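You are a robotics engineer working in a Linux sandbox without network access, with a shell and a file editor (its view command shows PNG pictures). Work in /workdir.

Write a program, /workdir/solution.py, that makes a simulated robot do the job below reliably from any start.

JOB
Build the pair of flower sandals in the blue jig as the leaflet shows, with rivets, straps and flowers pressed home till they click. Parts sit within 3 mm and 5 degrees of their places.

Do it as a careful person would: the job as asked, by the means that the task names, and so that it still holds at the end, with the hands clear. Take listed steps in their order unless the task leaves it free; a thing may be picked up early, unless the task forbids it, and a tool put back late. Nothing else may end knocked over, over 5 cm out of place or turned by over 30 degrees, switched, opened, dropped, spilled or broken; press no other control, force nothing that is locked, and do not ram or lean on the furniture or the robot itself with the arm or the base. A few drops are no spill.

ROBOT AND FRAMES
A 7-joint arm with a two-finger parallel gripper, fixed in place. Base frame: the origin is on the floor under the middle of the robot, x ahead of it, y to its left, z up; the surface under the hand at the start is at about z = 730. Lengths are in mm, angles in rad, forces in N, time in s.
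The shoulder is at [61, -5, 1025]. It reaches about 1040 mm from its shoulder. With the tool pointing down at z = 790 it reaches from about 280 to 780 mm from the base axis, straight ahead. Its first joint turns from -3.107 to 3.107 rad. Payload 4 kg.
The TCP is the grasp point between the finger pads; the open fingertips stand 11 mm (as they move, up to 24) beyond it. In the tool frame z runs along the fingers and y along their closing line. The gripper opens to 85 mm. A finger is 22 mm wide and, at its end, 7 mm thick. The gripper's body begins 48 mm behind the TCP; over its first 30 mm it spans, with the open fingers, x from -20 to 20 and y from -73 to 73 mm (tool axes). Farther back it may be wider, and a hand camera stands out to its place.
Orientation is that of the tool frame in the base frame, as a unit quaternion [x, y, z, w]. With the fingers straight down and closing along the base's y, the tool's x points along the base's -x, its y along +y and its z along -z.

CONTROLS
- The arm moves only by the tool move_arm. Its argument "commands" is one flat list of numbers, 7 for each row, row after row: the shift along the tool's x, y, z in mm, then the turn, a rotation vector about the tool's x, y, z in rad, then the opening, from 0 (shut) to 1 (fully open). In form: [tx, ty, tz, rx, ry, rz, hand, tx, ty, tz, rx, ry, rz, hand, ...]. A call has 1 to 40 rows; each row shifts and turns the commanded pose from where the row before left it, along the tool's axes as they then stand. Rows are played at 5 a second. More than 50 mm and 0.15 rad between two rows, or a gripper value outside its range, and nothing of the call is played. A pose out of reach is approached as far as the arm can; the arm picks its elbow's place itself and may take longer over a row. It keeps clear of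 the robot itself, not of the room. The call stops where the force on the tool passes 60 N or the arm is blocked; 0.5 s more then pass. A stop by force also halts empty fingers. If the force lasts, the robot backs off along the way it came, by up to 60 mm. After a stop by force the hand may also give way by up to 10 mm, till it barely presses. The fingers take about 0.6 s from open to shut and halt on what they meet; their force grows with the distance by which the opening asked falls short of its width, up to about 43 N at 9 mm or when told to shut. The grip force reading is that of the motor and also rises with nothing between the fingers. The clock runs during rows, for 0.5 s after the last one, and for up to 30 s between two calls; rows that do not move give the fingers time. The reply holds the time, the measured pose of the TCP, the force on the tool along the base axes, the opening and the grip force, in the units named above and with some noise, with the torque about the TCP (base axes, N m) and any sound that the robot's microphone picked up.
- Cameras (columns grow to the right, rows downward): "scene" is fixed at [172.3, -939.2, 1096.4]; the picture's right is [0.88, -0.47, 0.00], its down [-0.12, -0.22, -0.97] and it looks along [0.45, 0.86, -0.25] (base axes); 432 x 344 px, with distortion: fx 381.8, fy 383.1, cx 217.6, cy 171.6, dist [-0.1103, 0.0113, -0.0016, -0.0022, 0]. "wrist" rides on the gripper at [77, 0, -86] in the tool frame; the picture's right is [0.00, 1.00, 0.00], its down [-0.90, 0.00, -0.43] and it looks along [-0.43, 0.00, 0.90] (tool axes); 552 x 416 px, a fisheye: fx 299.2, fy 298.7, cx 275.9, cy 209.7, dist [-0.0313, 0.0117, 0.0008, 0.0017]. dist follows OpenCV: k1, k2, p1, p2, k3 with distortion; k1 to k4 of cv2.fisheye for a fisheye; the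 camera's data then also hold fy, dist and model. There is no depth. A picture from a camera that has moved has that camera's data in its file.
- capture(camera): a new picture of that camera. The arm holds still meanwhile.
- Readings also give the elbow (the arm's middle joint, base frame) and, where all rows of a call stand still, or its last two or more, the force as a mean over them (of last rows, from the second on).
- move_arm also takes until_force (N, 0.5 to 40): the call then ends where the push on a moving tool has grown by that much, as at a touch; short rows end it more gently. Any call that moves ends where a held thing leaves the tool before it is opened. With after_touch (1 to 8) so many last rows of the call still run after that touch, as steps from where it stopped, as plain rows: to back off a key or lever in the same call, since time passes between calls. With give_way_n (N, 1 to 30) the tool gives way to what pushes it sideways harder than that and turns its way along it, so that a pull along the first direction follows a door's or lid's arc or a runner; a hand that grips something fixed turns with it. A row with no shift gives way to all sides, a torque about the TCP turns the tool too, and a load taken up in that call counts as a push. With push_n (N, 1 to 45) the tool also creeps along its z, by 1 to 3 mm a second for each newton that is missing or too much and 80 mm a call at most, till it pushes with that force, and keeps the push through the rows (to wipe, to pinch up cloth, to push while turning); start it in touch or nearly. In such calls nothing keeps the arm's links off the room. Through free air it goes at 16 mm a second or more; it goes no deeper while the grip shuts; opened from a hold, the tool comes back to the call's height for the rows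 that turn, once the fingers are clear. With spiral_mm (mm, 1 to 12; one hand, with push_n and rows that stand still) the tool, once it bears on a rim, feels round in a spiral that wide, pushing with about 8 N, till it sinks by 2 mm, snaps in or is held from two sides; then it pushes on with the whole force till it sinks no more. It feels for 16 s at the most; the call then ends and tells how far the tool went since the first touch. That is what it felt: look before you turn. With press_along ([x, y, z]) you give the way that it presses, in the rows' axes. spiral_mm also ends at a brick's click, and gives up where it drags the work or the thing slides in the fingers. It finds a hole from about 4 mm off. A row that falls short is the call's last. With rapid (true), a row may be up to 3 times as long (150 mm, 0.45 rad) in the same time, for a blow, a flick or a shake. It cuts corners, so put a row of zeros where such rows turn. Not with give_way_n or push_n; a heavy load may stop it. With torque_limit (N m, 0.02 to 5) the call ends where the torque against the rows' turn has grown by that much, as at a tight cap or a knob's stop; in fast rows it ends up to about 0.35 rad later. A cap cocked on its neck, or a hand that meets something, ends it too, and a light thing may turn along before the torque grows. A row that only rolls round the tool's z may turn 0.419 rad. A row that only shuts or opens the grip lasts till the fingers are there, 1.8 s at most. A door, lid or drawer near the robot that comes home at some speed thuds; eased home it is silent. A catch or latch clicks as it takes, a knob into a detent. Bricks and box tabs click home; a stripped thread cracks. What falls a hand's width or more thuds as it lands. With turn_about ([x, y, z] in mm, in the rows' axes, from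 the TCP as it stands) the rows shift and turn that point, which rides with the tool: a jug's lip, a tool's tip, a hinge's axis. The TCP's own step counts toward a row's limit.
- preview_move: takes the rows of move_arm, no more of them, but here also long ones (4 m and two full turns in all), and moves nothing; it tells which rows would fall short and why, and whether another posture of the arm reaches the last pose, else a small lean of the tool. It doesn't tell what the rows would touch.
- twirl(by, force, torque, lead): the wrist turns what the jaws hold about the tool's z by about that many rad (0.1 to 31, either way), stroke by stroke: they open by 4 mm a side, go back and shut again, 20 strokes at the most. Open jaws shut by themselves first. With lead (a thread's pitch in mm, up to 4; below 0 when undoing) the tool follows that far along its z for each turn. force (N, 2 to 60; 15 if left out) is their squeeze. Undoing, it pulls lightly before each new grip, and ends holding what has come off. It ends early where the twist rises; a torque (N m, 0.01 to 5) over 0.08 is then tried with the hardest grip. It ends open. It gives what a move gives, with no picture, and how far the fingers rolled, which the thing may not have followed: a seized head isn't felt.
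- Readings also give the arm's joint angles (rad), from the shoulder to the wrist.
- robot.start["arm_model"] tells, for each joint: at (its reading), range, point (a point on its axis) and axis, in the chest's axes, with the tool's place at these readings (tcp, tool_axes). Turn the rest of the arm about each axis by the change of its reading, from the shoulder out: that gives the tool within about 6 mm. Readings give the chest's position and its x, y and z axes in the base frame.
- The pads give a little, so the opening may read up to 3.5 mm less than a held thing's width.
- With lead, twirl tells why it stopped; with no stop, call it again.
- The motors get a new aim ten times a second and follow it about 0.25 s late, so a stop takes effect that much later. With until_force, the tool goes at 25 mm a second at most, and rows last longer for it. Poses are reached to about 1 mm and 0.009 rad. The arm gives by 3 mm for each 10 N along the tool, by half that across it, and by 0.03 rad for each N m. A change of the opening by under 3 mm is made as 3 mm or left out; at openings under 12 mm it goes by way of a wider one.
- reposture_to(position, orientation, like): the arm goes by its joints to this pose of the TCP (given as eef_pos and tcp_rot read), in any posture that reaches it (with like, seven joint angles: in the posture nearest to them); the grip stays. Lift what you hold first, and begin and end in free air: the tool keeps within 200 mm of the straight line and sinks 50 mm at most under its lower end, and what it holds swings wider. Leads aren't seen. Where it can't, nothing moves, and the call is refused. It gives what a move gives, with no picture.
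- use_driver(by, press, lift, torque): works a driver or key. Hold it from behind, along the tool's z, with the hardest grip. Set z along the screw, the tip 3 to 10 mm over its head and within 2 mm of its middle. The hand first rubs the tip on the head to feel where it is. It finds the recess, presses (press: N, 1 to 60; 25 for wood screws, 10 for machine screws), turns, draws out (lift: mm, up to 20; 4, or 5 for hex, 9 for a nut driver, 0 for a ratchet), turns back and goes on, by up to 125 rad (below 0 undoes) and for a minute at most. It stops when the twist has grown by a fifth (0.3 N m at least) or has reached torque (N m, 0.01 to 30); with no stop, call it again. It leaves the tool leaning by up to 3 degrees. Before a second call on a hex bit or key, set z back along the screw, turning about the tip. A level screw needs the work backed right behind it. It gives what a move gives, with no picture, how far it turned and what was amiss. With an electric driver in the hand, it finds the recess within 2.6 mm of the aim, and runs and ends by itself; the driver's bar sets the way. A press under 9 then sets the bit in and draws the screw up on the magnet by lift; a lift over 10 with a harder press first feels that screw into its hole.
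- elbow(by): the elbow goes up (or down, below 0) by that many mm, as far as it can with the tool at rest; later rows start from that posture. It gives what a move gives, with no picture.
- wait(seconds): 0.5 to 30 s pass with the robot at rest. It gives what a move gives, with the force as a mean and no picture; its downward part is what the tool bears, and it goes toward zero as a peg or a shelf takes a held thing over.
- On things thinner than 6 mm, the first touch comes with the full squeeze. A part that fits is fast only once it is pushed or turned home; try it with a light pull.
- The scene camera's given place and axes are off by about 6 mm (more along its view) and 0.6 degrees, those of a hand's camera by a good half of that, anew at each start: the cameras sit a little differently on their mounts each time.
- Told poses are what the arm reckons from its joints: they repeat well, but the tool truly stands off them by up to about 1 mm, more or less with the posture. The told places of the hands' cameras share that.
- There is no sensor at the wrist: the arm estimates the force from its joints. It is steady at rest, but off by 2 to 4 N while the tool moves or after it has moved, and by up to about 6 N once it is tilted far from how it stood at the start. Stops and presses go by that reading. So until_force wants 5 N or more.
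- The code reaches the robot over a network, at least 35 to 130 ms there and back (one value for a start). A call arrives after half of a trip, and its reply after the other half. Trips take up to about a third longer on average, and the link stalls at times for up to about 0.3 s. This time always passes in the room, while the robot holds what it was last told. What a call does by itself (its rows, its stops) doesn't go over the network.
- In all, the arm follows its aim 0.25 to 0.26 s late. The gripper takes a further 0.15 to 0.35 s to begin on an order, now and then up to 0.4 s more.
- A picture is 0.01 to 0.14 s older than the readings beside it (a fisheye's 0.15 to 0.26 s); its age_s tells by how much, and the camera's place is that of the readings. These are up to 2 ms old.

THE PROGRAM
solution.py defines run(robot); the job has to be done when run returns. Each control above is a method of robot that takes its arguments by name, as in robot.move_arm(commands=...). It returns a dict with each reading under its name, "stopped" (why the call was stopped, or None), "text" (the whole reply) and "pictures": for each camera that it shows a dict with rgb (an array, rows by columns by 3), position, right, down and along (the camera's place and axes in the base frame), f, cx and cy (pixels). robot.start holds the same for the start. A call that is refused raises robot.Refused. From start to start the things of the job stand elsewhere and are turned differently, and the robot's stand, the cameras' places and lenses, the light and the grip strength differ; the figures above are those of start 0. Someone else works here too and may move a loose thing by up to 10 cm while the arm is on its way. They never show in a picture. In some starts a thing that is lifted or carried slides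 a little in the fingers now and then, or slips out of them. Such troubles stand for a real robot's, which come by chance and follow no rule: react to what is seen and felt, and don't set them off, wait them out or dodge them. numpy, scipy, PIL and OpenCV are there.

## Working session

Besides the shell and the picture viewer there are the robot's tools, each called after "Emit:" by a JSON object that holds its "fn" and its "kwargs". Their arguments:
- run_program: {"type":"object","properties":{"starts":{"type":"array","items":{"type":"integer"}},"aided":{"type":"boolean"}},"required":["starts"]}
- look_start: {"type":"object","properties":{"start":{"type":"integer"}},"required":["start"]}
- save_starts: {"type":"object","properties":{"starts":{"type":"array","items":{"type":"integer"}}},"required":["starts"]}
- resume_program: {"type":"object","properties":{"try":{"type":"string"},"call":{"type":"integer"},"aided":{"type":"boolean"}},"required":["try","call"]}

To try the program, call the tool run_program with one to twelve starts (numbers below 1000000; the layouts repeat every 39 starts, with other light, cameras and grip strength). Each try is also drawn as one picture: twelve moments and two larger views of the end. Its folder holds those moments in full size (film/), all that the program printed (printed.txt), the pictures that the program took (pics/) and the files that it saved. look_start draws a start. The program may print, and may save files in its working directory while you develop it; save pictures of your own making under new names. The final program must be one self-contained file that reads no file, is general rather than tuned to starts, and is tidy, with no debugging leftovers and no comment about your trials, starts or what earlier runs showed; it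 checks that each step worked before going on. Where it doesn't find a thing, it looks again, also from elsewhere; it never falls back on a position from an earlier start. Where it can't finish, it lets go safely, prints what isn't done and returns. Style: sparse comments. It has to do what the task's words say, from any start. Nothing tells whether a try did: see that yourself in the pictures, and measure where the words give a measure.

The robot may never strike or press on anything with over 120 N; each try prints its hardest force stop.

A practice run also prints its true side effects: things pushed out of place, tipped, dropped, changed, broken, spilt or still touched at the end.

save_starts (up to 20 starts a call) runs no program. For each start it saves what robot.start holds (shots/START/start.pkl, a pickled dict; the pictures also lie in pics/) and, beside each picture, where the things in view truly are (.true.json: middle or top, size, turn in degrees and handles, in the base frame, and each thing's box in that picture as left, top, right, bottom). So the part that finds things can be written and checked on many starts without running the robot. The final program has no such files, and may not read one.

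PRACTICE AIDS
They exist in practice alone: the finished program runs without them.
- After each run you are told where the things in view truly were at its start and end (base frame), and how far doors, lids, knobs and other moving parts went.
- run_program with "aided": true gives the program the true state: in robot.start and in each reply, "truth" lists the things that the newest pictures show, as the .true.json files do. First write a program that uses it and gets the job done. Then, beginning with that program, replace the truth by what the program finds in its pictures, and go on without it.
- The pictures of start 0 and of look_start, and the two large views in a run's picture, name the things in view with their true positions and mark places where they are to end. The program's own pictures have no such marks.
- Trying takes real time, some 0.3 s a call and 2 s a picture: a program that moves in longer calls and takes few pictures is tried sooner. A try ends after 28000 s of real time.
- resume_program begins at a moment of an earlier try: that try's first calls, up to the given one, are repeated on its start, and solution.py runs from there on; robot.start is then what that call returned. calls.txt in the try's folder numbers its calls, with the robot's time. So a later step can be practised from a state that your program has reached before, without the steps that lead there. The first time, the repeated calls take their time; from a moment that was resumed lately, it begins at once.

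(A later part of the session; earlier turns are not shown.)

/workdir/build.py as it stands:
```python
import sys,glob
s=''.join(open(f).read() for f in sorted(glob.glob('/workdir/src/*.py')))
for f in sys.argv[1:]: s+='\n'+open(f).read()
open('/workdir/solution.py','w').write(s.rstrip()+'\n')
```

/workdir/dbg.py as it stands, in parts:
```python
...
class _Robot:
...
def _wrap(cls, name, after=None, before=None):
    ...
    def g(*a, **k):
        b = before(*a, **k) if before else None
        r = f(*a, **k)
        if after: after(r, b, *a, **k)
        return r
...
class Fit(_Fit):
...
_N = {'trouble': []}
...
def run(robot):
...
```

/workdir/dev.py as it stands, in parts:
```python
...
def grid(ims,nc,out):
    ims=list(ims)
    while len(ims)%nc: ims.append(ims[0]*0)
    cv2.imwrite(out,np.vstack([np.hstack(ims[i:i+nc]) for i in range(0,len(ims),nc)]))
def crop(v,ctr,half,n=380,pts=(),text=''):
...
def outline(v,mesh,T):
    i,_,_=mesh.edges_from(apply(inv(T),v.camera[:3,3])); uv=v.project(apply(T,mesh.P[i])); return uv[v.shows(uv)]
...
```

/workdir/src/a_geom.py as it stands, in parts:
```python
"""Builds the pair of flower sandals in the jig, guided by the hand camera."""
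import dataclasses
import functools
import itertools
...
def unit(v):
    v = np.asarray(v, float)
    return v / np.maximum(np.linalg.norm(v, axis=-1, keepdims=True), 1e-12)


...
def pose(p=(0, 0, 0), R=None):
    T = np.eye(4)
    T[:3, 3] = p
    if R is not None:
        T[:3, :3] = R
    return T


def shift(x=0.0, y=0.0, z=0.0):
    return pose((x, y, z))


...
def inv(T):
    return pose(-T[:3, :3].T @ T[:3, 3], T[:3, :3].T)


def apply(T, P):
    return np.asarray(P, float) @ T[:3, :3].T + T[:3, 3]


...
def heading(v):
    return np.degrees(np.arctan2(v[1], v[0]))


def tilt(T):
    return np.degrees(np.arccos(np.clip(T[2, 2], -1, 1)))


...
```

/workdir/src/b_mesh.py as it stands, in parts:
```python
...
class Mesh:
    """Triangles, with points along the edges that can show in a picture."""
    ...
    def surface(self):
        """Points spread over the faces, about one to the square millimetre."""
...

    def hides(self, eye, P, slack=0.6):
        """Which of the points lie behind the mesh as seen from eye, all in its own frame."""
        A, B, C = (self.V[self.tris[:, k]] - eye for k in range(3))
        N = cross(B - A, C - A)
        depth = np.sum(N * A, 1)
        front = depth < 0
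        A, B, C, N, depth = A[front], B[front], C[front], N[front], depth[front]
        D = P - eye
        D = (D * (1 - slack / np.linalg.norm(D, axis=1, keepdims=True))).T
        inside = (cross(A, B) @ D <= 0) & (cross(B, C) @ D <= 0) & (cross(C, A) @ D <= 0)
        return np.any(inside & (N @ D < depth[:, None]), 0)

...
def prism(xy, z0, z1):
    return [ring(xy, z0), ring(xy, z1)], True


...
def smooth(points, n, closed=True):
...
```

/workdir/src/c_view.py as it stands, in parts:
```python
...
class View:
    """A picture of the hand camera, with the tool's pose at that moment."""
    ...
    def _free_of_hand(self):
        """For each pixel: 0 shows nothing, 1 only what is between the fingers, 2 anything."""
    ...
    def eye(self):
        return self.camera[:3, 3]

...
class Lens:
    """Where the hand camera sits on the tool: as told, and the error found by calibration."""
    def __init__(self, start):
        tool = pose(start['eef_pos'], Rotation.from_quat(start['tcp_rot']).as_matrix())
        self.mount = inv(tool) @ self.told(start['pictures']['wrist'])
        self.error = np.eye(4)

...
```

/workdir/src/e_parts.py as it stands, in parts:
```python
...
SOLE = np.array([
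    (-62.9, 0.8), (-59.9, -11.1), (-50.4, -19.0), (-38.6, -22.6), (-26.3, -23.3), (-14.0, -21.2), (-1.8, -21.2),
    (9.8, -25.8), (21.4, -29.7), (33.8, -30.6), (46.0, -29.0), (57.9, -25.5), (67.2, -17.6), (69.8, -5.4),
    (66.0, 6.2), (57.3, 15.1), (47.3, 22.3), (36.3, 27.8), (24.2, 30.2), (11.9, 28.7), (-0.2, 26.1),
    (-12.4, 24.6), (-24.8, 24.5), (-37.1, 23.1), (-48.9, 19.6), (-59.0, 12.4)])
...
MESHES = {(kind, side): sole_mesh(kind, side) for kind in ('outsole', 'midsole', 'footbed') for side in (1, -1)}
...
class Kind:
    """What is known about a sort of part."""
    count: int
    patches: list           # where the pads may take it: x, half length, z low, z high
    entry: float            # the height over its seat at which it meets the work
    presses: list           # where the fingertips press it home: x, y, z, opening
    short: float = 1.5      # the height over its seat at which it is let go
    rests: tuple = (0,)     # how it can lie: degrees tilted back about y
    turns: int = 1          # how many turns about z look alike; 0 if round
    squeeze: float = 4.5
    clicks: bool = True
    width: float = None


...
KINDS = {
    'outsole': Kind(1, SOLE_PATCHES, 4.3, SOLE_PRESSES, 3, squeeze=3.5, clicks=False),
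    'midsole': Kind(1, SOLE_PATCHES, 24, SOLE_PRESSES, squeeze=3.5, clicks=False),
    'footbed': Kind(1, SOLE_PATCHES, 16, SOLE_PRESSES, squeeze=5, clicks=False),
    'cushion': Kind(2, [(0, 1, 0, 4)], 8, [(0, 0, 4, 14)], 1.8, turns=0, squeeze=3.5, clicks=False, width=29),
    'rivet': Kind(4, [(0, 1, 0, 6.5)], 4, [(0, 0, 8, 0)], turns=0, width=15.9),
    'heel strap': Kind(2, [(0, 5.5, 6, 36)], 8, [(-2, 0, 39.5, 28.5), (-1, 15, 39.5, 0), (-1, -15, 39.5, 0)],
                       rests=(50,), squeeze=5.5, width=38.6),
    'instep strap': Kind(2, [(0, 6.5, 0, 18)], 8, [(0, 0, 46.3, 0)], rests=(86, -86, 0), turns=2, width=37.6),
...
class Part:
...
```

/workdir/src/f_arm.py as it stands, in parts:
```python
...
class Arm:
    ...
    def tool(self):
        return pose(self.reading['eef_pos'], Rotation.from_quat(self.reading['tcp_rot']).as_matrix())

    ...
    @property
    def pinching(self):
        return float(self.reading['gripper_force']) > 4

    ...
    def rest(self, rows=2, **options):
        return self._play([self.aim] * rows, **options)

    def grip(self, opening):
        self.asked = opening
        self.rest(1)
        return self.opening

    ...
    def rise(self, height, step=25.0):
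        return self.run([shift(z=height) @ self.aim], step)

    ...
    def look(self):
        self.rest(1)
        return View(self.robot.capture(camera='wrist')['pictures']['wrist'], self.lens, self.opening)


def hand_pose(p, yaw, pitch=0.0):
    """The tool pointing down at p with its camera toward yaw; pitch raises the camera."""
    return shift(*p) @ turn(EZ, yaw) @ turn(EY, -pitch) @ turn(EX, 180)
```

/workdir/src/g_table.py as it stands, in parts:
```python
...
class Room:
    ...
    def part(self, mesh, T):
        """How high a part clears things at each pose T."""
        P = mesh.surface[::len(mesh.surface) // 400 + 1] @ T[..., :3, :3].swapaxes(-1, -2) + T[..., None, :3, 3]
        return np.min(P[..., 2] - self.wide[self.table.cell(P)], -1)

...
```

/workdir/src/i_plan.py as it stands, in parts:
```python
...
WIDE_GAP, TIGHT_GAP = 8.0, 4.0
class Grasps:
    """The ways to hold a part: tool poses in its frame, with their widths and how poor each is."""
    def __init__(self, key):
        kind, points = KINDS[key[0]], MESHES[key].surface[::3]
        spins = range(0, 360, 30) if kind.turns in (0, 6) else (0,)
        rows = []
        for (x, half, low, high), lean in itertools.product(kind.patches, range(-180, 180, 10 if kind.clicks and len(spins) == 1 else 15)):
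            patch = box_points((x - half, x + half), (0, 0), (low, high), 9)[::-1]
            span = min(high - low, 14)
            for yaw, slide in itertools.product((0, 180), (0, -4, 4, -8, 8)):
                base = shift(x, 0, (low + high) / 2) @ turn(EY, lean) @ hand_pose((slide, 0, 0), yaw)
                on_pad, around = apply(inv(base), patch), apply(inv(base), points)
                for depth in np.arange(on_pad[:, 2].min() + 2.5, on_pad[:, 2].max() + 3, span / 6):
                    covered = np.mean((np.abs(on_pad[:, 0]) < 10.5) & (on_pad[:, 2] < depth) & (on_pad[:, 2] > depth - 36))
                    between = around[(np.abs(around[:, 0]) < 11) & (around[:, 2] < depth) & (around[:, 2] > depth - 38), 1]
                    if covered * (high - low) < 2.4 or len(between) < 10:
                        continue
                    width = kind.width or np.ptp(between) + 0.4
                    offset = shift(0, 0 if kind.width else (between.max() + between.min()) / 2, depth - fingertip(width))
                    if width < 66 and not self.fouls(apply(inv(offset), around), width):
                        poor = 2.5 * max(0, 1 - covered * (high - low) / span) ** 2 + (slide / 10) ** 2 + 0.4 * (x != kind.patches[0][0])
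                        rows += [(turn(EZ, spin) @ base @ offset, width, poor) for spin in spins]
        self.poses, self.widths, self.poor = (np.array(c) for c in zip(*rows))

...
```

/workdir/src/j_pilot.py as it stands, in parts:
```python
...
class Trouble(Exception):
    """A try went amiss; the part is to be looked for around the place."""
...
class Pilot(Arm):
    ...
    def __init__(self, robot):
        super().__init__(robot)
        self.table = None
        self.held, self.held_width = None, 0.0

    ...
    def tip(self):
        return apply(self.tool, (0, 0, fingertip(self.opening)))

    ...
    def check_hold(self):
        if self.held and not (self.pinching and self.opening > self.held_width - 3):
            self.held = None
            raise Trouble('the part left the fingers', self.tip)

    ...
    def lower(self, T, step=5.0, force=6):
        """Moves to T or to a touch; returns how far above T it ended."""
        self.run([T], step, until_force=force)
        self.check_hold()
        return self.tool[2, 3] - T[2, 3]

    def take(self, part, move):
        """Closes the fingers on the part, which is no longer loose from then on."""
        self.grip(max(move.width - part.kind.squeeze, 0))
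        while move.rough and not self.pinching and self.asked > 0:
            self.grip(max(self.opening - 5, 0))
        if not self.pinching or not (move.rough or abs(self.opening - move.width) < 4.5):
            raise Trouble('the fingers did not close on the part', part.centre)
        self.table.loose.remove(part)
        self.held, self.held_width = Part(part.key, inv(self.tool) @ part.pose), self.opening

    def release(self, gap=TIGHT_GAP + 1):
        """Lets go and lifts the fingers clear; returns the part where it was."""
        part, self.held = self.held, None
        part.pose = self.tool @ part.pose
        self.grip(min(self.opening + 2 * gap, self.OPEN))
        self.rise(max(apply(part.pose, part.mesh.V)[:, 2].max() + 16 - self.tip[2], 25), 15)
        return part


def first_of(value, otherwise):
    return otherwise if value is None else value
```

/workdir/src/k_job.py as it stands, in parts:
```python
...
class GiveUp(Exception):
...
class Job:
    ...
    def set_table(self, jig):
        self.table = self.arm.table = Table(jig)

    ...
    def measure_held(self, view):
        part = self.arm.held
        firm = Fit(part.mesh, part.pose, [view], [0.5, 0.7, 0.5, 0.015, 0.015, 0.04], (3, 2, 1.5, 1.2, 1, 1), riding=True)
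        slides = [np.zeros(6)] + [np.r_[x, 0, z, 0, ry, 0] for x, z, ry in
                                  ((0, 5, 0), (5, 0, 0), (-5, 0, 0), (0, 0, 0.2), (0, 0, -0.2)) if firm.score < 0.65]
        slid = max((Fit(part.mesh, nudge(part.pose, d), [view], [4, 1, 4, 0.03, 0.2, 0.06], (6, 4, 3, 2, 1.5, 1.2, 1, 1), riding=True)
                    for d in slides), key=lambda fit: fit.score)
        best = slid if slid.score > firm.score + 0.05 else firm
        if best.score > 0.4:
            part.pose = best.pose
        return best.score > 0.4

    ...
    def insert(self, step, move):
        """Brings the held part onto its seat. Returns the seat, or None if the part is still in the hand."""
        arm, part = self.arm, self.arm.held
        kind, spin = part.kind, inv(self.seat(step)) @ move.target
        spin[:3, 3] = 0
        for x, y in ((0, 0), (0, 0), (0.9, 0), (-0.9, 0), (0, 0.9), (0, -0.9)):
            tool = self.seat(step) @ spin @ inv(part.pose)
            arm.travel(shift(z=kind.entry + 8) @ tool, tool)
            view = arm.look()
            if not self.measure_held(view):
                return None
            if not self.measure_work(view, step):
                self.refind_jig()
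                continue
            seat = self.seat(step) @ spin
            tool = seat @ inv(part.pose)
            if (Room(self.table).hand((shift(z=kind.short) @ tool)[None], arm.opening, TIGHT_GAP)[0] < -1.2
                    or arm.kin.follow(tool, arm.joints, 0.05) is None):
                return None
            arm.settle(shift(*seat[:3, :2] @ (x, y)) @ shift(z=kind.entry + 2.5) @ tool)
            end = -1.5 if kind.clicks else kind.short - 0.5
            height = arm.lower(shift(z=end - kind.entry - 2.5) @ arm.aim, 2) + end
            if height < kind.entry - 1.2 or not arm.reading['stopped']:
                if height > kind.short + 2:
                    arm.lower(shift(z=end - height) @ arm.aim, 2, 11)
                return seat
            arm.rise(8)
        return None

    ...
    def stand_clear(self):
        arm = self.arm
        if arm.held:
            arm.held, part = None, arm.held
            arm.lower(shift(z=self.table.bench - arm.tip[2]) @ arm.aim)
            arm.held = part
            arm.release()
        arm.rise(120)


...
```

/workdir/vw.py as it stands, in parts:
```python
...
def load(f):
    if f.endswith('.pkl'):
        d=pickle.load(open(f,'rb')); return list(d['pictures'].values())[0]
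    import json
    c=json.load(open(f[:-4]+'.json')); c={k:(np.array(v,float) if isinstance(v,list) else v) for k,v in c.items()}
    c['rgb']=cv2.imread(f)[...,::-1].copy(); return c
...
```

```bash
cd /workdir; head -40 runs/012_start2/log.txt | cut -c1-260; grep -n -E "grip|left the" runs/012_start2/log.txt | head; head -60 runs/012_start2/calls.txt | tail -20 | cut -c1-200
```

```text
  32 c20   lower f6 left 11.7 STOP F[ 0.2 -0.1  0.3] xy[-0.1 -0. ] w0.0
  34 c21 felt 752.7000479710734
  34 c21 jig [569.7   5.4 752.7] y-0.4 t0.0 lens [-3.2 -3.   2.1]
  61 c45 stock v7 None gone [] new ["('footbed', 1) [609. 390. 742.] t2 0.79", "('footbed', -1) [ 535. -453.  740.] t8 0.76", "('midsole', -1) [ 538. -265.  742.] t0 0.76", "('outsole', -1) [ 586. -164.  755.] t1 0.69", "('outsole', 1) [585. 175. 756.] t1 0.69
  61 c45 == STEP left outsole q [-0.2  0.4  0.   1.8  0.   0.8 -0. ] wall 66
  61 c45  pick ('outsole', 1) final [569.8 176.4 762.7] yaw -0 pitch 0 w49 g8 -> [554.9  53.8 775.5] yaw -0 pitch 0
  77 c51   refit v16 ('outsole', 1) 0.77 [581.6 175.1 739.5] y-0.2 t0.0 moved [-0.3  0.1 -0.4] [-0.5  0.2  0.3]
  80 c53   lower f6 left -1.0  F[ 1.7 -0.6 -0.4] xy[-0.5  0.6] w64.8
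  80 c54       ! move_arm ['stopped in row 1: the held thing left the tool; the commanded pose is now the measured one']
  82 c54  TROUBLE the fingers did not close on the part [585. 175. 756.]
  93 c65 stock v17 ('outsole', 1) gone [] new [] missing []
  93 c65  pick ('outsole', 1) final [553.6 175.8 762.5] yaw -0 pitch -0 w48 g8 -> [538.9  53.  775.6] yaw -0 pitch 0
  99 c71   refit v21 ('outsole', 1) 0.85 [582.4 175.  739.6] y-3.3 t0.0 moved [ 0.8 -0.1  0. ] [ 0.  -0.  -3.1]
 102 c73   lower f6 left -0.6  F[2.  0.  0.5] xy[-0.3 -0.2] w64.4
 102 c74       ! move_arm ['stopped in row 1: the held thing left the tool; the commanded pose is now the measured one']
 104 c74  TROUBLE the fingers did not close on the part [586. 175. 756.]
 116 c85 stock v22 ('outsole', 1) gone [] new [] missing []
 116 c85  pick ('outsole', 1) final [609.3 173.2 760.1] yaw -3 pitch -0 w61 g8 -> [593.9  51.8 773.3] yaw -0 pitch 0
 122 c91   refit v26 ('outsole', 1) 0.81 [583.2 175.1 739.6] y-3.5 t0.1 moved [ 0.8  0.1 -0. ] [-0.   0.  -0.2]
 124 c93   lower f6 left 0.3  F[ 1.9 -0.1  0.2] xy[-0.3  0.1] w77.2
 125 c94  TROUBLE the fingers did not close on the part [587. 175. 756.]
 137 c105 stock v27 ('outsole', 1) gone [] new [] missing []
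 137 c105  pick ('outsole', 1) final [572.7 176.8 764.2] yaw -3 pitch -15 w49 g8 -> [556.3  53.4 777.3] yaw -0 pitch -15
 143 c111   refit v31 ('outsole', 1) 0.71 [582.9 175.7 739. ] y-3.1 t0.3 moved [-0.4  0.6 -0.6] [0.1 0.2 0.3]
 146 c113   lower f6 left -0.0  F[ 1.5 -1.1  0. ] xy[-0.1 -0.6] w64.4
 147 c114  TROUBLE the fingers did not close on the part [586. 175. 755.]
 159 c125 stock v32 ('outsole', 1) gone [] new [] missing []
 159 c125  pick ('outsole', 1) final [569.7 178.3 763.6] yaw -3 pitch 15 w49 g8 -> [553.5  54.2 777.3] yaw -0 pitch 15
 165 c131   refit v36 ('outsole', 1) 0.77 [582.7 174.  739.1] y-5.3 t0.1 moved [-0.2 -1.7  0.1] [-0.1 -0.2 -2.2]
 168 c133   lower f6 left 0.6  F[1.1 0.4 0.7] xy[-0.1  0.3] w65.2
 169 c134  TROUBLE the fingers did not close on the part [586. 173. 755.]
 181 c145 stock v37 ('outsole', 1) gone [] new [] missing []
 181 c145  pick ('outsole', 1) final [556.3 177.1 763.8] yaw -5 pitch -15 w48 g8 -> [540.3  53.  777.4] yaw -0 pitch -15
 187 c151   refit v41 ('outsole', 1) 0.82 [583.3 175.5 739.7] y-6.1 t0.0 moved [0.6 1.4 0.6] [-0.  -0.  -0.8]
 190 c153   lower f6 left 0.8  F[ 0.3 -0.8  0.7] xy[ 0.3 -0.6] w64.4
 191 c154  TROUBLE the fingers did not close on the part [587. 175. 756.]
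 203 c165 stock v42 ('outsole', 1) gone [] new [] missing []
 203 c165  pick ('outsole', 1) final [610.9 172.3 762.1] yaw -6 pitch -15 w61 g8 -> [594.7  51.8 775.1] yaw -0 pitch -15
 208 c171   refit v46 ('outsole', 1) 0.75 [583.7 175.8 739.6] y-6.3 t0.1 moved [ 0.4  0.3 -0.1] [ 0.   0.1 -0.2]
 211 c173   lower f6 left 0.8  F[ 0.7 -0.3  0. ] xy[-0.1 -0.6] w76.8
9:  80 c54       ! move_arm ['stopped in row 1: the held thing left the tool; the commanded pose is now the measured one']
15: 102 c74       ! move_arm ['stopped in row 1: the held thing left the tool; the commanded pose is now the measured one']
56: 280 c234       ! move_arm ['stopped in row 1: the held thing left the tool; the commanded pose is now the measured one']
72: 362 c294   grip 44.4 of 48.4 f4 off [ 0.2 -0.1  0.5] [-0.2 -0.3  0.1]
73: 363 c295  TROUBLE the part left the fingers [557. 180. 756.]
83: 420 c335       ! move_arm ['stopped in row 1: the held thing left the tool; the commanded pose is now the measured one']
94: 477 c375   grip 44.0 of 48.4 f9 off [-1.4  0.3  1. ] [-0.1  0.2  0.2]
95: 477 c376       ! move_arm ['stopped in row 2: the held thing left the tool; the commanded pose is now the measured one']
96: 478 c376  TROUBLE the part left the fingers [558. 180. 756.]
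101: 502 c396       ! move_arm ['stopped in row 1: the held thing left the tool; the commanded pose is now the measured one']
41 57.9 s move_arm
42 58.0 s capture
43 60.3 s move_arm
44 61.1 s move_arm
45 61.2 s capture
46 73.8 s move_arm
47 74.6 s move_arm
48 74.8 s capture
49 76.0 s move_arm
50 76.8 s move_arm
51 76.9 s capture
52 77.9 s move_arm
53 79.7 s move_arm
54 81.6 s move_arm
55 82.8 s move_arm
56 83.8 s move_arm
57 86.2 s move_arm
58 87.0 s move_arm
59 87.1 s capture
60 89.4 s move_arm
```

```bash
cd /workdir && cat > e1.py <<'E'
def custom(robot):
    j=Job(robot); a=j.arm; a.lens.mount=pose((76.8,1.2,-86.3),Rotation.from_matrix(np.array([[0,-.9024,-.431],[1,0,0],[0,-.431,.9024]])).as_matrix()); j.set_table(shift(569.7,5.4,752.7))
    def rep(t): print(t,a.asked,a.opening,a.reading['gripper_force'],a.reading['stopped'],a.tool[:3,3])
    for name,y in (('out',176.4),('mid',276.4)):
        if y>200:
            a.asked=65; a.run([hand_pose((569.8,y,810),0),hand_pose((569.8,y,761.7),0)],20)
        for w in (41,38,35):
            a.grip(w); rep(name); a.rest(3); rep(' later'); a.rise(30); rep(' up'); a.look(); a.rise(-29); a.grip(65); a.rise(-1)
        a.rise(50)
E
sed -i "s/self.mount = inv(tool) @ self.told(start\['pictures'\]\['wrist'\])/self.mount = inv(tool) @ self.told(start['pictures']['wrist'])/" src/c_view.py
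cat >> dbg.py <<'E'
_li = Lens.__init__
def _lens(s, start):
    if 'wrist' in (start.get('pictures') or {}): return _li(s, start)
    s.mount, s.error = np.eye(4), np.eye(4)
Lens.__init__ = _lens
E
python3 build.py dbg.py e1.py
```

```text
(no output)
```

Emit:
{"fn": "resume_program", "kwargs": {"try": "012_start2", "call": 53}}

```text
start 2: the program ran to its end; ended at 134 s after 54 calls; force stops 0; side effects: none; picture: runs/013_start2/film.png
truly, at the start (base frame, mm): left outsole middle [585.0, 175.0, 755.0], turned -90.0 degrees; left midsole middle [585.0, 275.0, 743.0], turned -90.0 degrees; left footbed middle [609.0, 390.0, 743.0], turned 4.0 degrees; heel cushion middle [370.0, 60.0, 749.0], turned -90.0 degrees; right outsole middle [585.0, -165.0, 755.0], turned -90.0 degrees; right midsole middle [538.0, -266.0, 743.0], turned 113.0 degrees; right footbed middle [535.0, -454.0, 741.0], turned -31.0 degrees; heel cushion middle [370.0, -50.0, 749.0], turned -90.0 degrees; sole rivet middle [471.0, 137.0, 743.0], turned 53.0 degrees; sole rivet middle [469.0, -186.0, 743.0], turned 99.0 degrees; toe strap middle [401.0, 127.0, 748.0], turned -5.0 degrees; flower button middle [309.0, -104.0, 741.0], turned -153.0 degrees; instep strap middle [386.0, 272.0, 747.0], turned 20.0 degrees; heel strap middle [412.0, 416.0, 747.0], turned -123.0 degrees; sole rivet middle [443.0, 69.0, 743.0], turned -16.0 degrees; sole rivet middle [430.0, -75.0, 743.0], turned -90.0 degrees
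truly, at the end (base frame, mm): left outsole middle [588.0, 175.0, 755.0], turned -93.0 degrees; left midsole middle [585.0, 275.0, 743.0], turned -92.0 degrees; left footbed middle [609.0, 390.0, 743.0], turned 4.0 degrees; heel cushion middle [370.0, 60.0, 749.0], turned -90.0 degrees; right outsole middle [585.0, -165.0, 755.0], turned -90.0 degrees; right midsole middle [538.0, -266.0, 743.0], turned 113.0 degrees; right footbed middle [535.0, -454.0, 741.0], turned -31.0 degrees; heel cushion middle [370.0, -50.0, 749.0], turned -90.0 degrees; sole rivet middle [471.0, 137.0, 743.0], turned 53.0 degrees; sole rivet middle [469.0, -186.0, 743.0], turned 99.0 degrees; toe strap middle [401.0, 127.0, 748.0], turned -5.0 degrees; flower button middle [309.0, -104.0, 741.0], turned -153.0 degrees; instep strap middle [386.0, 272.0, 747.0], turned 21.0 degrees; heel strap middle [412.0, 416.0, 747.0], turned -123.0 degrees; sole rivet middle [443.0, 69.0, 743.0], turned -16.0 degrees; sole rivet middle [430.0, -75.0, 743.0], turned -90.0 degrees
out 41 42.0 4.5 None [569.1 177.1 762.3]
 later 41 42.0 4.1 None [569.1 177.1 762.3]
 up 41 42.0 3.9 None [569.  177.  791.5]
out 38 40.0 7.1 None [568.9 176.8 761.9]
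 later 38 40.0 7.2 None [568.9 176.8 761.9]
 up 38 40.0 6.8 None [569.  176.7 791.4]
out 35 38.0 10.4 None [569.1 177.5 762.3]
 later 35 38.0 9.7 None [569.1 177.5 762.3]
 up 35 38.0 10.1 None [569.  177.1 791.5]
mid 41 43.6 7.7 None [569.7 276.8 762.6]
 later 41 43.6 7.9 None [569.7 276.8 762.6]
 up 41 43.6 7.1 None [568.7 277.  792.2]
mid 38 42.4 15.4 None [569.4 276.3 762.3]
 later 38 42.4 15.2 None [569.2 276.4 762.3]
 up 38 42.4 15.1 None [569.7 276.7 792.2]
mid 35 41.2 24.8 None [569.8 276.8 762.5]
 later 35 41.2 24.3 None [569.  276.6 762.3]
 up 35 41.2 23.6 None [569.2 276.5 792.2]
fitted 0 t 134 wall 155 []
```

```bash
cd /workdir && cat >> dev.py <<'E'

class _L: pass
def events(run):
    out=[]; f=open(glob.glob(f'/workdir/runs/{run}*/events.pkl')[0],'rb')
    try:
        while 1: out.append(pickle.load(f))
    except EOFError: return out
def ev_view(run,n,lens=None,E=None):
    e=[e for e in (E or events(run)) if e[0]=='view' and e[1]==n][0]; v=View.__new__(View)
    _,v.n,v.tool,v.opening,v.focal,v.centre,v.dist,m,err=e
    if lens is None:
        lens=_L(); lens.mount=m; st=[x for x in (E or events(run)) if x[0]=='state']; lens.error=st[-1][8] if st and not np.any(err[:3,3]) else err
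    v.lens=lens; v.rgb=cv2.imread(glob.glob(f'/workdir/runs/{run}*/v{n:03d}.jpg')[0])[...,::-1].astype(np.float32).copy(); v.size=np.array(v.rgb.shape[1::-1]); v.free=v._free_of_hand(); return v
E
cat > t14.py <<'E'
from dev import *
v0=ev_view('012',16); L=v0.lens
ims=[]
for n in range(1,7):
    v=ev_view('013',n); v.tool=v.tool@v.lens.mount@inv(L.mount); v.lens=L; v.free=v._free_of_hand()
    key=('outsole' if n<4 else 'midsole',1); T=shift(582,175.1 if n<4 else 275.1,769); best=None
    for sc in np.arange(.7,1.03,.02):
        solids=[prism(smooth(SOLE,64)*(1,sc),0,8)]; m=Mesh(solids,2.5)
        f=Fit(m,inv(v.tool)@T,[v],[3,2,1,.03,.03,.06],(6,4,3,2,1.5,1.2,1,1),riding=True)
        if best is None or f.score>best[0].score: best=f,sc,m
    f,sc,m=best; T=v.tool@f.pose; print(n,v.opening,v.opening/48.3,sc,f.score,f.pose[:3,3],T[:3,3],heading(T[:3,0]),tilt(T))
    ims.append(crop(v,apply(T,(10,0,4)),75,400,[(outline(v,m,T),(255,0,0))]))
grid(ims,3,'/tmp/m.png')
E
python3 t14.py
```

```text
1 42.0 0.8695652173913044 0.9000000000000001 0.8459424639339485 [12.88  1.31 23.92] [581.96 175.87 767.17] -2.2114231092635355 3.1173120440660322
2 40.0 0.8281573498964804 0.8600000000000001 0.7878800692102776 [13.19  1.21 24.11] [582.39 175.82 766.53] -1.8582648375951198 4.474778713865562
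3 38.0 0.7867494824016563 0.8200000000000001 0.8156010089274518 [14.27  1.31 24.56] [583.58 175.97 766.27] -2.333666448687346 4.516832183498159
4 43.6 0.9026915113871636 0.9200000000000002 0.6862817778494257 [11.2   1.38 24.98] [580.75 276.01 766.72] -2.6552689647064134 1.9903122656673238
5 42.4 0.8778467908902692 0.8800000000000001 0.6825454047930741 [11.07  1.35 23.92] [581.09 275.58 767.85] -3.3875342469467697 1.5172192300131115
6 41.2 0.8530020703933748 0.8600000000000001 0.646102960051609 [11.43  1.41 24.1 ] [581.02 275.51 767.83] -3.066358791099953 1.854747521036834
```

View /tmp/m.png

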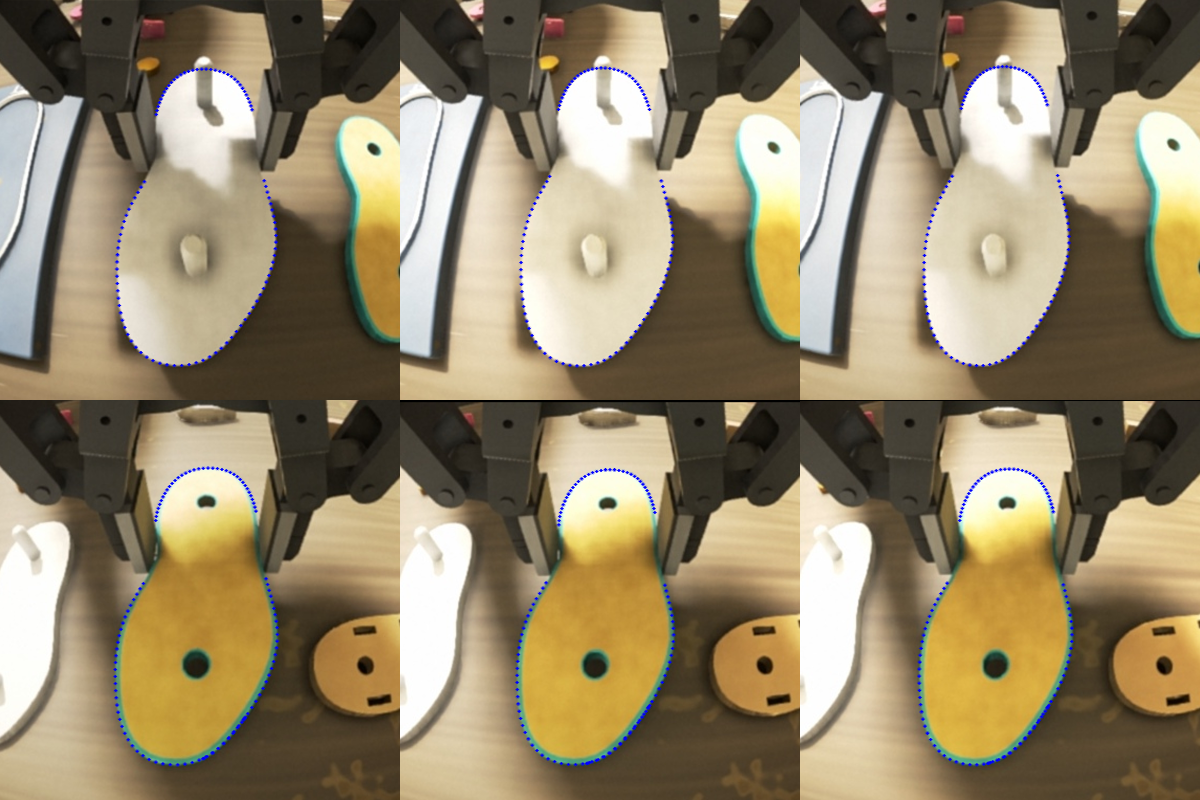

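```bash
cd /workdir && python3 - <<'E'
def sub(p,*pairs):
    s=open(p).read()
    for a,b in zip(pairs[::2],pairs[1::2]):
        assert a in s,(p,a); s=s.replace(a,b)
    open(p,'w').write(s)
open('ed.py','w').write('''def sub(p,*pairs):
    p='/workdir/'+p; s=open(p).read()
    for a,b in zip(pairs[::2],pairs[1::2]):
        assert s.count(a)==1,(p,a,s.count(a)); s=s.replace(a,b)
    open(p,'w').write(s)
def between(p,a,b,new):
    p='/workdir/'+p; s=open(p).read(); i=s.index(a); j=s.index(b,i) if b else len(s); open(p,'w').write(s[:i]+new+s[j:])
''')
sub('src/a_geom.py',"import dataclasses\n","import copy\nimport dataclasses\n")
sub('src/b_mesh.py',"    def hides(self",'''    def narrowed(self, share):
        mesh, scale = copy.copy(self), np.array([1, share, 1])
        mesh.V, mesh.P, mesh.tangent = self.V * scale, self.P * scale, unit(self.tangent * scale)
        mesh.n1, mesh.n2 = unit(self.n1 / scale), unit(self.n2 / scale)
        return mesh

    def hides(self''')
sub('src/e_parts.py',"    squeeze: float = 4.5\n","    squash: float = 0.0     # how much narrower it gets in the grip\n",
"3, squeeze=3.5, clicks=False","3, squash=11, clicks=False","SOLE_PRESSES, squeeze=3.5, clicks=False","SOLE_PRESSES, squash=6, clicks=False",
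"squeeze=5, ","","turns=0, squeeze=3.5, ","turns=0, ","rests=(50,), squeeze=5.5, ","rests=(50,), ")
s=open('src/j_pilot.py').read()
a=s.index("    def take(self"); b=s.index("def first_of")
s=s[:a]+'''    def take(self, part, move):
        """Closes the fingers on the part, which is no longer loose from then on."""
        squash = part.kind.squash
        self.grip(max(move.width - squash - (3.5 if squash else 4.7), 0))
        least = 0 if move.rough else move.width - 2 * squash - 6
        while self.squeeze < 12 and self.opening > least and self.asked > 0:
            self.grip(max(self.asked - 3.2, 0))
        if self.squeeze < 5 or not (move.rough or least < self.opening < move.width + 4.5):
            raise Trouble('the fingers did not close on the part', part.centre)
        self.table.loose.remove(part)
        self.held, self.held_width = Part(part.key, inv(self.tool) @ part.pose), self.opening
        self.free_width = move.width if squash else self.opening
        if squash and not move.rough:
            self.held.mesh = part.mesh.narrowed(min((self.opening + 1.5) / move.width, 1))

    def release(self, gap=TIGHT_GAP + 1):
        """Lets go and lifts the fingers clear; returns the part where it was."""
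        part, self.held = Part(self.held.key, self.tool @ self.held.pose), None
        self.grip(min(self.free_width + 2 * gap, self.OPEN))
        self.rise(max(apply(part.pose, part.mesh.V)[:, 2].max() + 16 - self.tip[2], 25), 15)
        return part


'''+s[b:]
s=s.replace("self.held, self.held_width = None, 0.0","self.held, self.held_width, self.free_width = None, 0.0, 0.0")
s=s.replace("if self.held and not (self.pinching and self.opening > self.held_width - 3):","if self.held and (self.squeeze < 2.5 or self.opening < self.held_width - 3.5):")
open('src/j_pilot.py','w').write(s)
sub('src/f_arm.py',"""    def pinching(self):
        return float(self.reading['gripper_force']) > 4""","""    def squeeze(self):
        return float(self.reading['gripper_force'])""")
sub('src/k_job.py',"best = slid if slid.score > firm.score + 0.05 else firm","best = slid if slid.score > firm.score + (0.05 if part.mesh.radius < 20 else -0.02) else firm",
"arm.held, part = None, arm.held\n            arm.lower(shift(z=self.table.bench - arm.tip[2]) @ arm.aim)\n            arm.held = part\n","arm.run([shift(z=self.table.bench - arm.tip[2]) @ arm.aim], 5, until_force=6)\n",
"        part = arm.held\n        kind, spin" if False else "arm, part = self.arm, self.arm.held\n        kind, spin","arm, part = self.arm, self.arm.held\n        kind, spin",
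"[None], arm.opening, TIGHT_GAP)[0] < -1.2","[None], arm.free_width, TIGHT_GAP)[0] < -1.2")
sub('src/i_plan.py',"MESHES[key].surface[::3]","MESHES[key].surface[::len(MESHES[key].surface) // 1500 + 1]")
E
cat > resume.py <<'E'
E
python3 build.py dbg.py; python3 - <<'E'
from dev import *
for k in MESHES:
    t=time.time(); g=Grasps(k); print(k,len(g.poor),'%.1fs'%(time.time()-t),end='; ')
E
```

```text
('outsole', 1) 4162 0.5s; ('outsole', -1) 4220 0.6s; ('midsole', 1) 4320 0.5s; ('midsole', -1) 4294 0.6s; ('footbed', 1) 4320 0.6s; ('footbed', -1) 4294 0.6s; ('cushion', 0) 19200 0.4s; ('rivet', 0) 17280 0.4s; ('heel strap', 0) 3704 0.3s; ('instep strap', 0) 2704 0.2s; ('toe strap', 0) 2592 0.2s; ('flower', 0) 17280 0.4s; 
```

```bash
cd /workdir && cat >> dbg.py <<'E'
_tries = [0]
def _limit(j, step, shunned):
    _tries[0] += 1
    if _tries[0] > _N.get('most', 99) + 1.5 * len(j.table.fitted) or len(shunned) > _N.get('each', 99): raise GiveUp('dev limit')
_wrap(Job, 'try_step', None, _limit)
E
echo "_N.update(most=10, each=4)" > lim.py; python3 build.py dbg.py lim.py
```

```text
(no output)
```

Emit:
{"fn": "run_program", "kwargs": {"starts": [2,3,5,7]}}

```text
start 2: the program ran to its end; ended at 322 s after 270 calls; force stops 0; side effects: none; picture: runs/014_start2/film.png
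truly, at the start (base frame, mm): left outsole middle [585.0, 175.0, 755.0], turned -90.0 degrees; left midsole middle [585.0, 275.0, 743.0], turned -90.0 degrees; left footbed middle [609.0, 390.0, 743.0], turned 4.0 degrees; heel cushion middle [370.0, 60.0, 749.0], turned -90.0 degrees; right outsole middle [585.0, -165.0, 755.0], turned -90.0 degrees; right midsole middle [538.0, -266.0, 743.0], turned 113.0 degrees; right footbed middle [535.0, -454.0, 741.0], turned -31.0 degrees; heel cushion middle [370.0, -50.0, 749.0], turned -90.0 degrees; sole rivet middle [471.0, 137.0, 743.0], turned 53.0 degrees; sole rivet middle [469.0, -186.0, 743.0], turned 99.0 degrees; toe strap middle [401.0, 127.0, 748.0], turned -5.0 degrees; flower button middle [309.0, -104.0, 741.0], turned -153.0 degrees; instep strap middle [386.0, 272.0, 747.0], turned 20.0 degrees; heel strap middle [412.0, 416.0, 747.0], turned -123.0 degrees; sole rivet middle [443.0, 69.0, 743.0], turned -16.0 degrees; sole rivet middle [430.0, -75.0, 743.0], turned -90.0 degrees
truly, at the end (base frame, mm): left outsole middle [570.0, 51.0, 769.0], turned -90.0 degrees; left midsole middle [576.0, 51.0, 787.0], turned -88.0 degrees; left footbed middle [609.0, 390.0, 743.0], turned 3.0 degrees; heel cushion middle [370.0, 60.0, 749.0], turned -90.0 degrees; right outsole middle [571.0, -42.0, 769.0], turned -91.0 degrees; right midsole middle [538.0, -266.0, 743.0], turned 113.0 degrees; right footbed middle [535.0, -454.0, 741.0], turned -31.0 degrees; heel cushion middle [370.0, -50.0, 749.0], turned -90.0 degrees; sole rivet middle [471.0, 137.0, 743.0], turned 53.0 degrees; sole rivet middle [469.0, -186.0, 743.0], turned 99.0 degrees; toe strap middle [401.0, 127.0, 748.0], turned -5.0 degrees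; flower button middle [309.0, -104.0, 741.0], turned -154.0 degrees; instep strap middle [386.0, 272.0, 747.0], turned 20.0 degrees; heel strap middle [412.0, 416.0, 747.0], turned -124.0 degrees; sole rivet middle [443.0, 69.0, 743.0], turned -17.0 degrees; sole rivet middle [430.0, -75.0, 743.0], turned -90.0 degrees
Stopped: dev limit. Not done: left midsole, right midsole, left footbed, right footbed, left cushion, right cushion, left rivet, right rivet, left rivet, right rivet, left heel strap, right heel strap, left instep strap, right instep strap, left toe strap, right toe strap, left flower, right flower.
fitted 2 t 321 wall 408 ['part is not on its seat', 'part left fingers', 'part is not where it was', 'part is not on its seat']

start 3: the program ran to its end; ended at 1180 s after 886 calls; force stops 0; side effects: none; picture: runs/014_start3/film.png
truly, at the start (base frame, mm): left outsole middle [685.0, 225.0, 755.0], turned -90.0 degrees; left midsole middle [685.0, 325.0, 743.0], turned -90.0 degrees; left footbed middle [466.0, 418.0, 743.0], turned -175.0 degrees; heel cushion middle [470.0, 110.0, 749.0], turned -90.0 degrees; right outsole middle [685.0, -115.0, 755.0], turned -90.0 degrees; right midsole middle [685.0, -215.0, 743.0], turned -90.0 degrees; right footbed middle [599.0, -399.0, 741.0], turned 77.0 degrees; heel cushion middle [470.0, 0.0, 749.0], turned -90.0 degrees; sole rivet middle [549.0, 84.0, 743.0], turned -130.0 degrees; sole rivet middle [501.0, 191.0, 743.0], turned -89.0 degrees; toe strap middle [545.0, 172.0, 748.0], turned -62.0 degrees; flower button middle [547.0, 308.0, 745.0], turned -155.0 degrees; instep strap middle [420.0, 301.0, 747.0], turned -35.0 degrees; heel strap middle [677.0, 431.0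, 747.0], turned -169.0 degrees; sole rivet middle [594.0, 264.0, 743.0], turned -152.0 degrees; sole rivet middle [592.0, -121.0, 743.0], turned 132.0 degrees
truly, at the end (base frame, mm): left outsole middle [672.0, 102.0, 769.0], turned -91.0 degrees; left midsole middle [673.0, 102.0, 765.0], turned -91.0 degrees; left footbed middle [673.0, 103.0, 773.0], turned -91.0 degrees; heel cushion middle [632.0, 103.0, 779.0], turned -33.0 degrees; right outsole middle [672.0, 9.0, 769.0], turned -90.0 degrees; right midsole middle [672.0, 9.0, 765.0], turned -90.0 degrees; right footbed middle [672.0, 9.0, 773.0], turned -90.0 degrees; heel cushion middle [632.0, 9.0, 779.0], turned -122.0 degrees; sole rivet middle [631.0, 103.0, 785.0], turned 169.0 degrees; toe strap middle [700.0, 101.0, 788.0], turned -91.0 degrees; flower button middle [547.0, 308.0, 745.0], turned -155.0 degrees; instep strap middle [666.0, 105.0, 792.0], turned -91.0 degrees; heel strap middle [625.0, 104.0, 789.0], turned -91.0 degrees; sole rivet middle [631.0, 9.0, 785.0], turned 13.0 degrees; toe strap middle [700.0, 11.0, 788.0], turned -90.0 degrees; flower button middle [566.0, -202.0, 745.0], turned 25.0 degrees
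Stopped: no toe strap was found. Not done: right toe strap, left flower, right flower.
fitted 17 t 1180 wall 1902 ['part is not on its seat', 'part did not go home', 'part did not go home', 'part did not go home']

start 5: the program ran to its end; ended at 789 s after 539 calls; force stops 0; side effects: none; picture: runs/014_start5/film.png
truly, at the start (base frame, mm): left outsole middle [635.0, 275.0, 755.0], turned -90.0 degrees; left midsole middle [635.0, 375.0, 743.0], turned -90.0 degrees; left footbed middle [622.0, 497.0, 743.0], turned -162.0 degrees; heel cushion middle [420.0, 160.0, 749.0], turned -90.0 degrees; right outsole middle [635.0, -65.0, 755.0], turned -90.0 degrees; right midsole middle [635.0, -165.0, 743.0], turned -90.0 degrees; right footbed middle [565.0, -357.0, 741.0], turned -172.0 degrees; heel cushion middle [420.0, 50.0, 749.0], turned -90.0 degrees; sole rivet middle [462.0, 267.0, 743.0], turned 98.0 degrees; sole rivet middle [458.0, 193.0, 743.0], turned -87.0 degrees; toe strap middle [505.0, 275.0, 758.0], turned -90.0 degrees; flower button middle [396.0, 325.0, 745.0], turned -83.0 degrees; instep strap middle [486.0, 372.0, 747.0], turned -52.0 degrees; heel strap middle [404.0, 471.0, 747.0], turned 174.0 degrees; sole rivet middle [510.0, 58.0, 743.0], turned 75.0 degrees; sole rivet middle [438.0, 114.0, 743.0], turned 28.0 degrees
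truly, at the end (base frame, mm): left outsole middle [620.0, 152.0, 769.0], turned -90.0 degrees; left midsole middle [619.0, 152.0, 765.0], turned -90.0 degrees; left footbed middle [619.0, 152.0, 773.0], turned -90.0 degrees; heel cushion middle [579.0, 152.0, 779.0], turned 149.0 degrees; right outsole middle [621.0, 58.0, 769.0], turned -89.0 degrees; right midsole middle [622.0, 58.0, 765.0], turned -90.0 degrees; right footbed middle [622.0, 58.0, 773.0], turned -90.0 degrees; heel cushion middle [581.0, 58.0, 779.0], turned -158.0 degrees; sole rivet middle [654.0, 163.0, 785.0], turned 56.0 degrees; sole rivet middle [653.0, 152.0, 781.0], turned 156.0 degrees; toe strap middle [505.0, 275.0, 758.0], turned -90.0 degrees; flower button middle [396.0, 325.0, 745.0], turned -83.0 degrees; instep strap middle [486.0, 372.0, 747.0], turned -52.0 degrees; heel strap middle [404.0, 471.0, 747.0], turned 174.0 degrees; sole rivet middle [579.0, 152.0, 785.0], turned 67.0 degrees; sole rivet middle [581.0, 57.0, 785.0], turned -111.0 degrees
Stopped: dev limit. Not done: left rivet, right rivet, left heel strap, right heel strap, left instep strap, right instep strap, left toe strap, right toe strap, left flower, right flower.
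fitted 10 t 789 wall 1405 ['part is not on its seat', 'part is not on its seat', 'part is not on its seat', 'part is not where it was', 'part is not where it was']

start 7: the program ran to its end; ended at 348 s after 277 calls; force stops 0; side effects: none; picture: runs/014_start7/film.png
truly, at the start (base frame, mm): left outsole middle [685.0, 375.0, 755.0], turned -90.0 degrees; left midsole middle [685.0, 475.0, 743.0], turned -90.0 degrees; left footbed middle [647.0, 676.0, 740.0], turned -156.0 degrees; heel cushion middle [470.0, 260.0, 749.0], turned -90.0 degrees; right outsole middle [685.0, 35.0, 755.0], turned -90.0 degrees; right midsole middle [685.0, -65.0, 743.0], turned -90.0 degrees; right footbed middle [634.0, -251.0, 742.0], turned 173.0 degrees; heel cushion middle [470.0, 150.0, 749.0], turned -90.0 degrees; sole rivet middle [488.0, 21.0, 743.0], turned 154.0 degrees; sole rivet middle [546.0, 91.0, 743.0], turned 129.0 degrees; toe strap middle [499.0, 301.0, 748.0], turned -9.0 degrees; flower button middle [423.0, 188.0, 745.0], turned 72.0 degrees; instep strap middle [441.0, 444.0, 747.0], turned -68.0 degrees; heel strap middle [498.0, 506.0, 747.0], turned 174.0 degrees; sole rivet middle [508.0, 163.0, 743.0], turned -64.0 degrees; sole rivet middle [550.0, 198.0, 743.0], turned -81.0 degrees
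truly, at the end (base frame, mm): left outsole middle [670.0, 251.0, 769.0], turned -91.0 degrees; left midsole middle [670.0, 252.0, 765.0], turned -91.0 degrees; left footbed middle [647.0, 676.0, 740.0], turned -156.0 degrees; heel cushion middle [470.0, 260.0, 749.0], turned -90.0 degrees; right outsole middle [671.0, 159.0, 769.0], turned -90.0 degrees; right midsole middle [671.0, 154.0, 789.0], turned -71.0 degrees; right footbed middle [634.0, -251.0, 742.0], turned 173.0 degrees; heel cushion middle [470.0, 150.0, 749.0], turned -90.0 degrees; sole rivet middle [488.0, 21.0, 743.0], turned 154.0 degrees; sole rivet middle [546.0, 91.0, 743.0], turned 129.0 degrees; toe strap middle [499.0, 301.0, 748.0], turned -9.0 degrees; flower button middle [423.0, 188.0, 745.0], turned 72.0 degrees; instep strap middle [441.0, 444.0, 747.0], turned -68.0 degrees; heel strap middle [498.0, 506.0, 747.0], turned 174.0 degrees; sole rivet middle [508.0, 163.0, 743.0], turned -64.0 degrees; sole rivet middle [550.0, 198.0, 743.0], turned -81.0 degrees
Stopped: dev limit. Not done: right midsole, left footbed, right footbed, left cushion, right cushion, left rivet, right rivet, left rivet, right rivet, left heel strap, right heel strap, left instep strap, right instep strap, left toe strap, right toe strap, left flower, right flower.
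fitted 3 t 348 wall 429 ['part left fingers', 'part is not on its seat', 'part left fingers', 'part is not where it was', 'part is not where it was']
```

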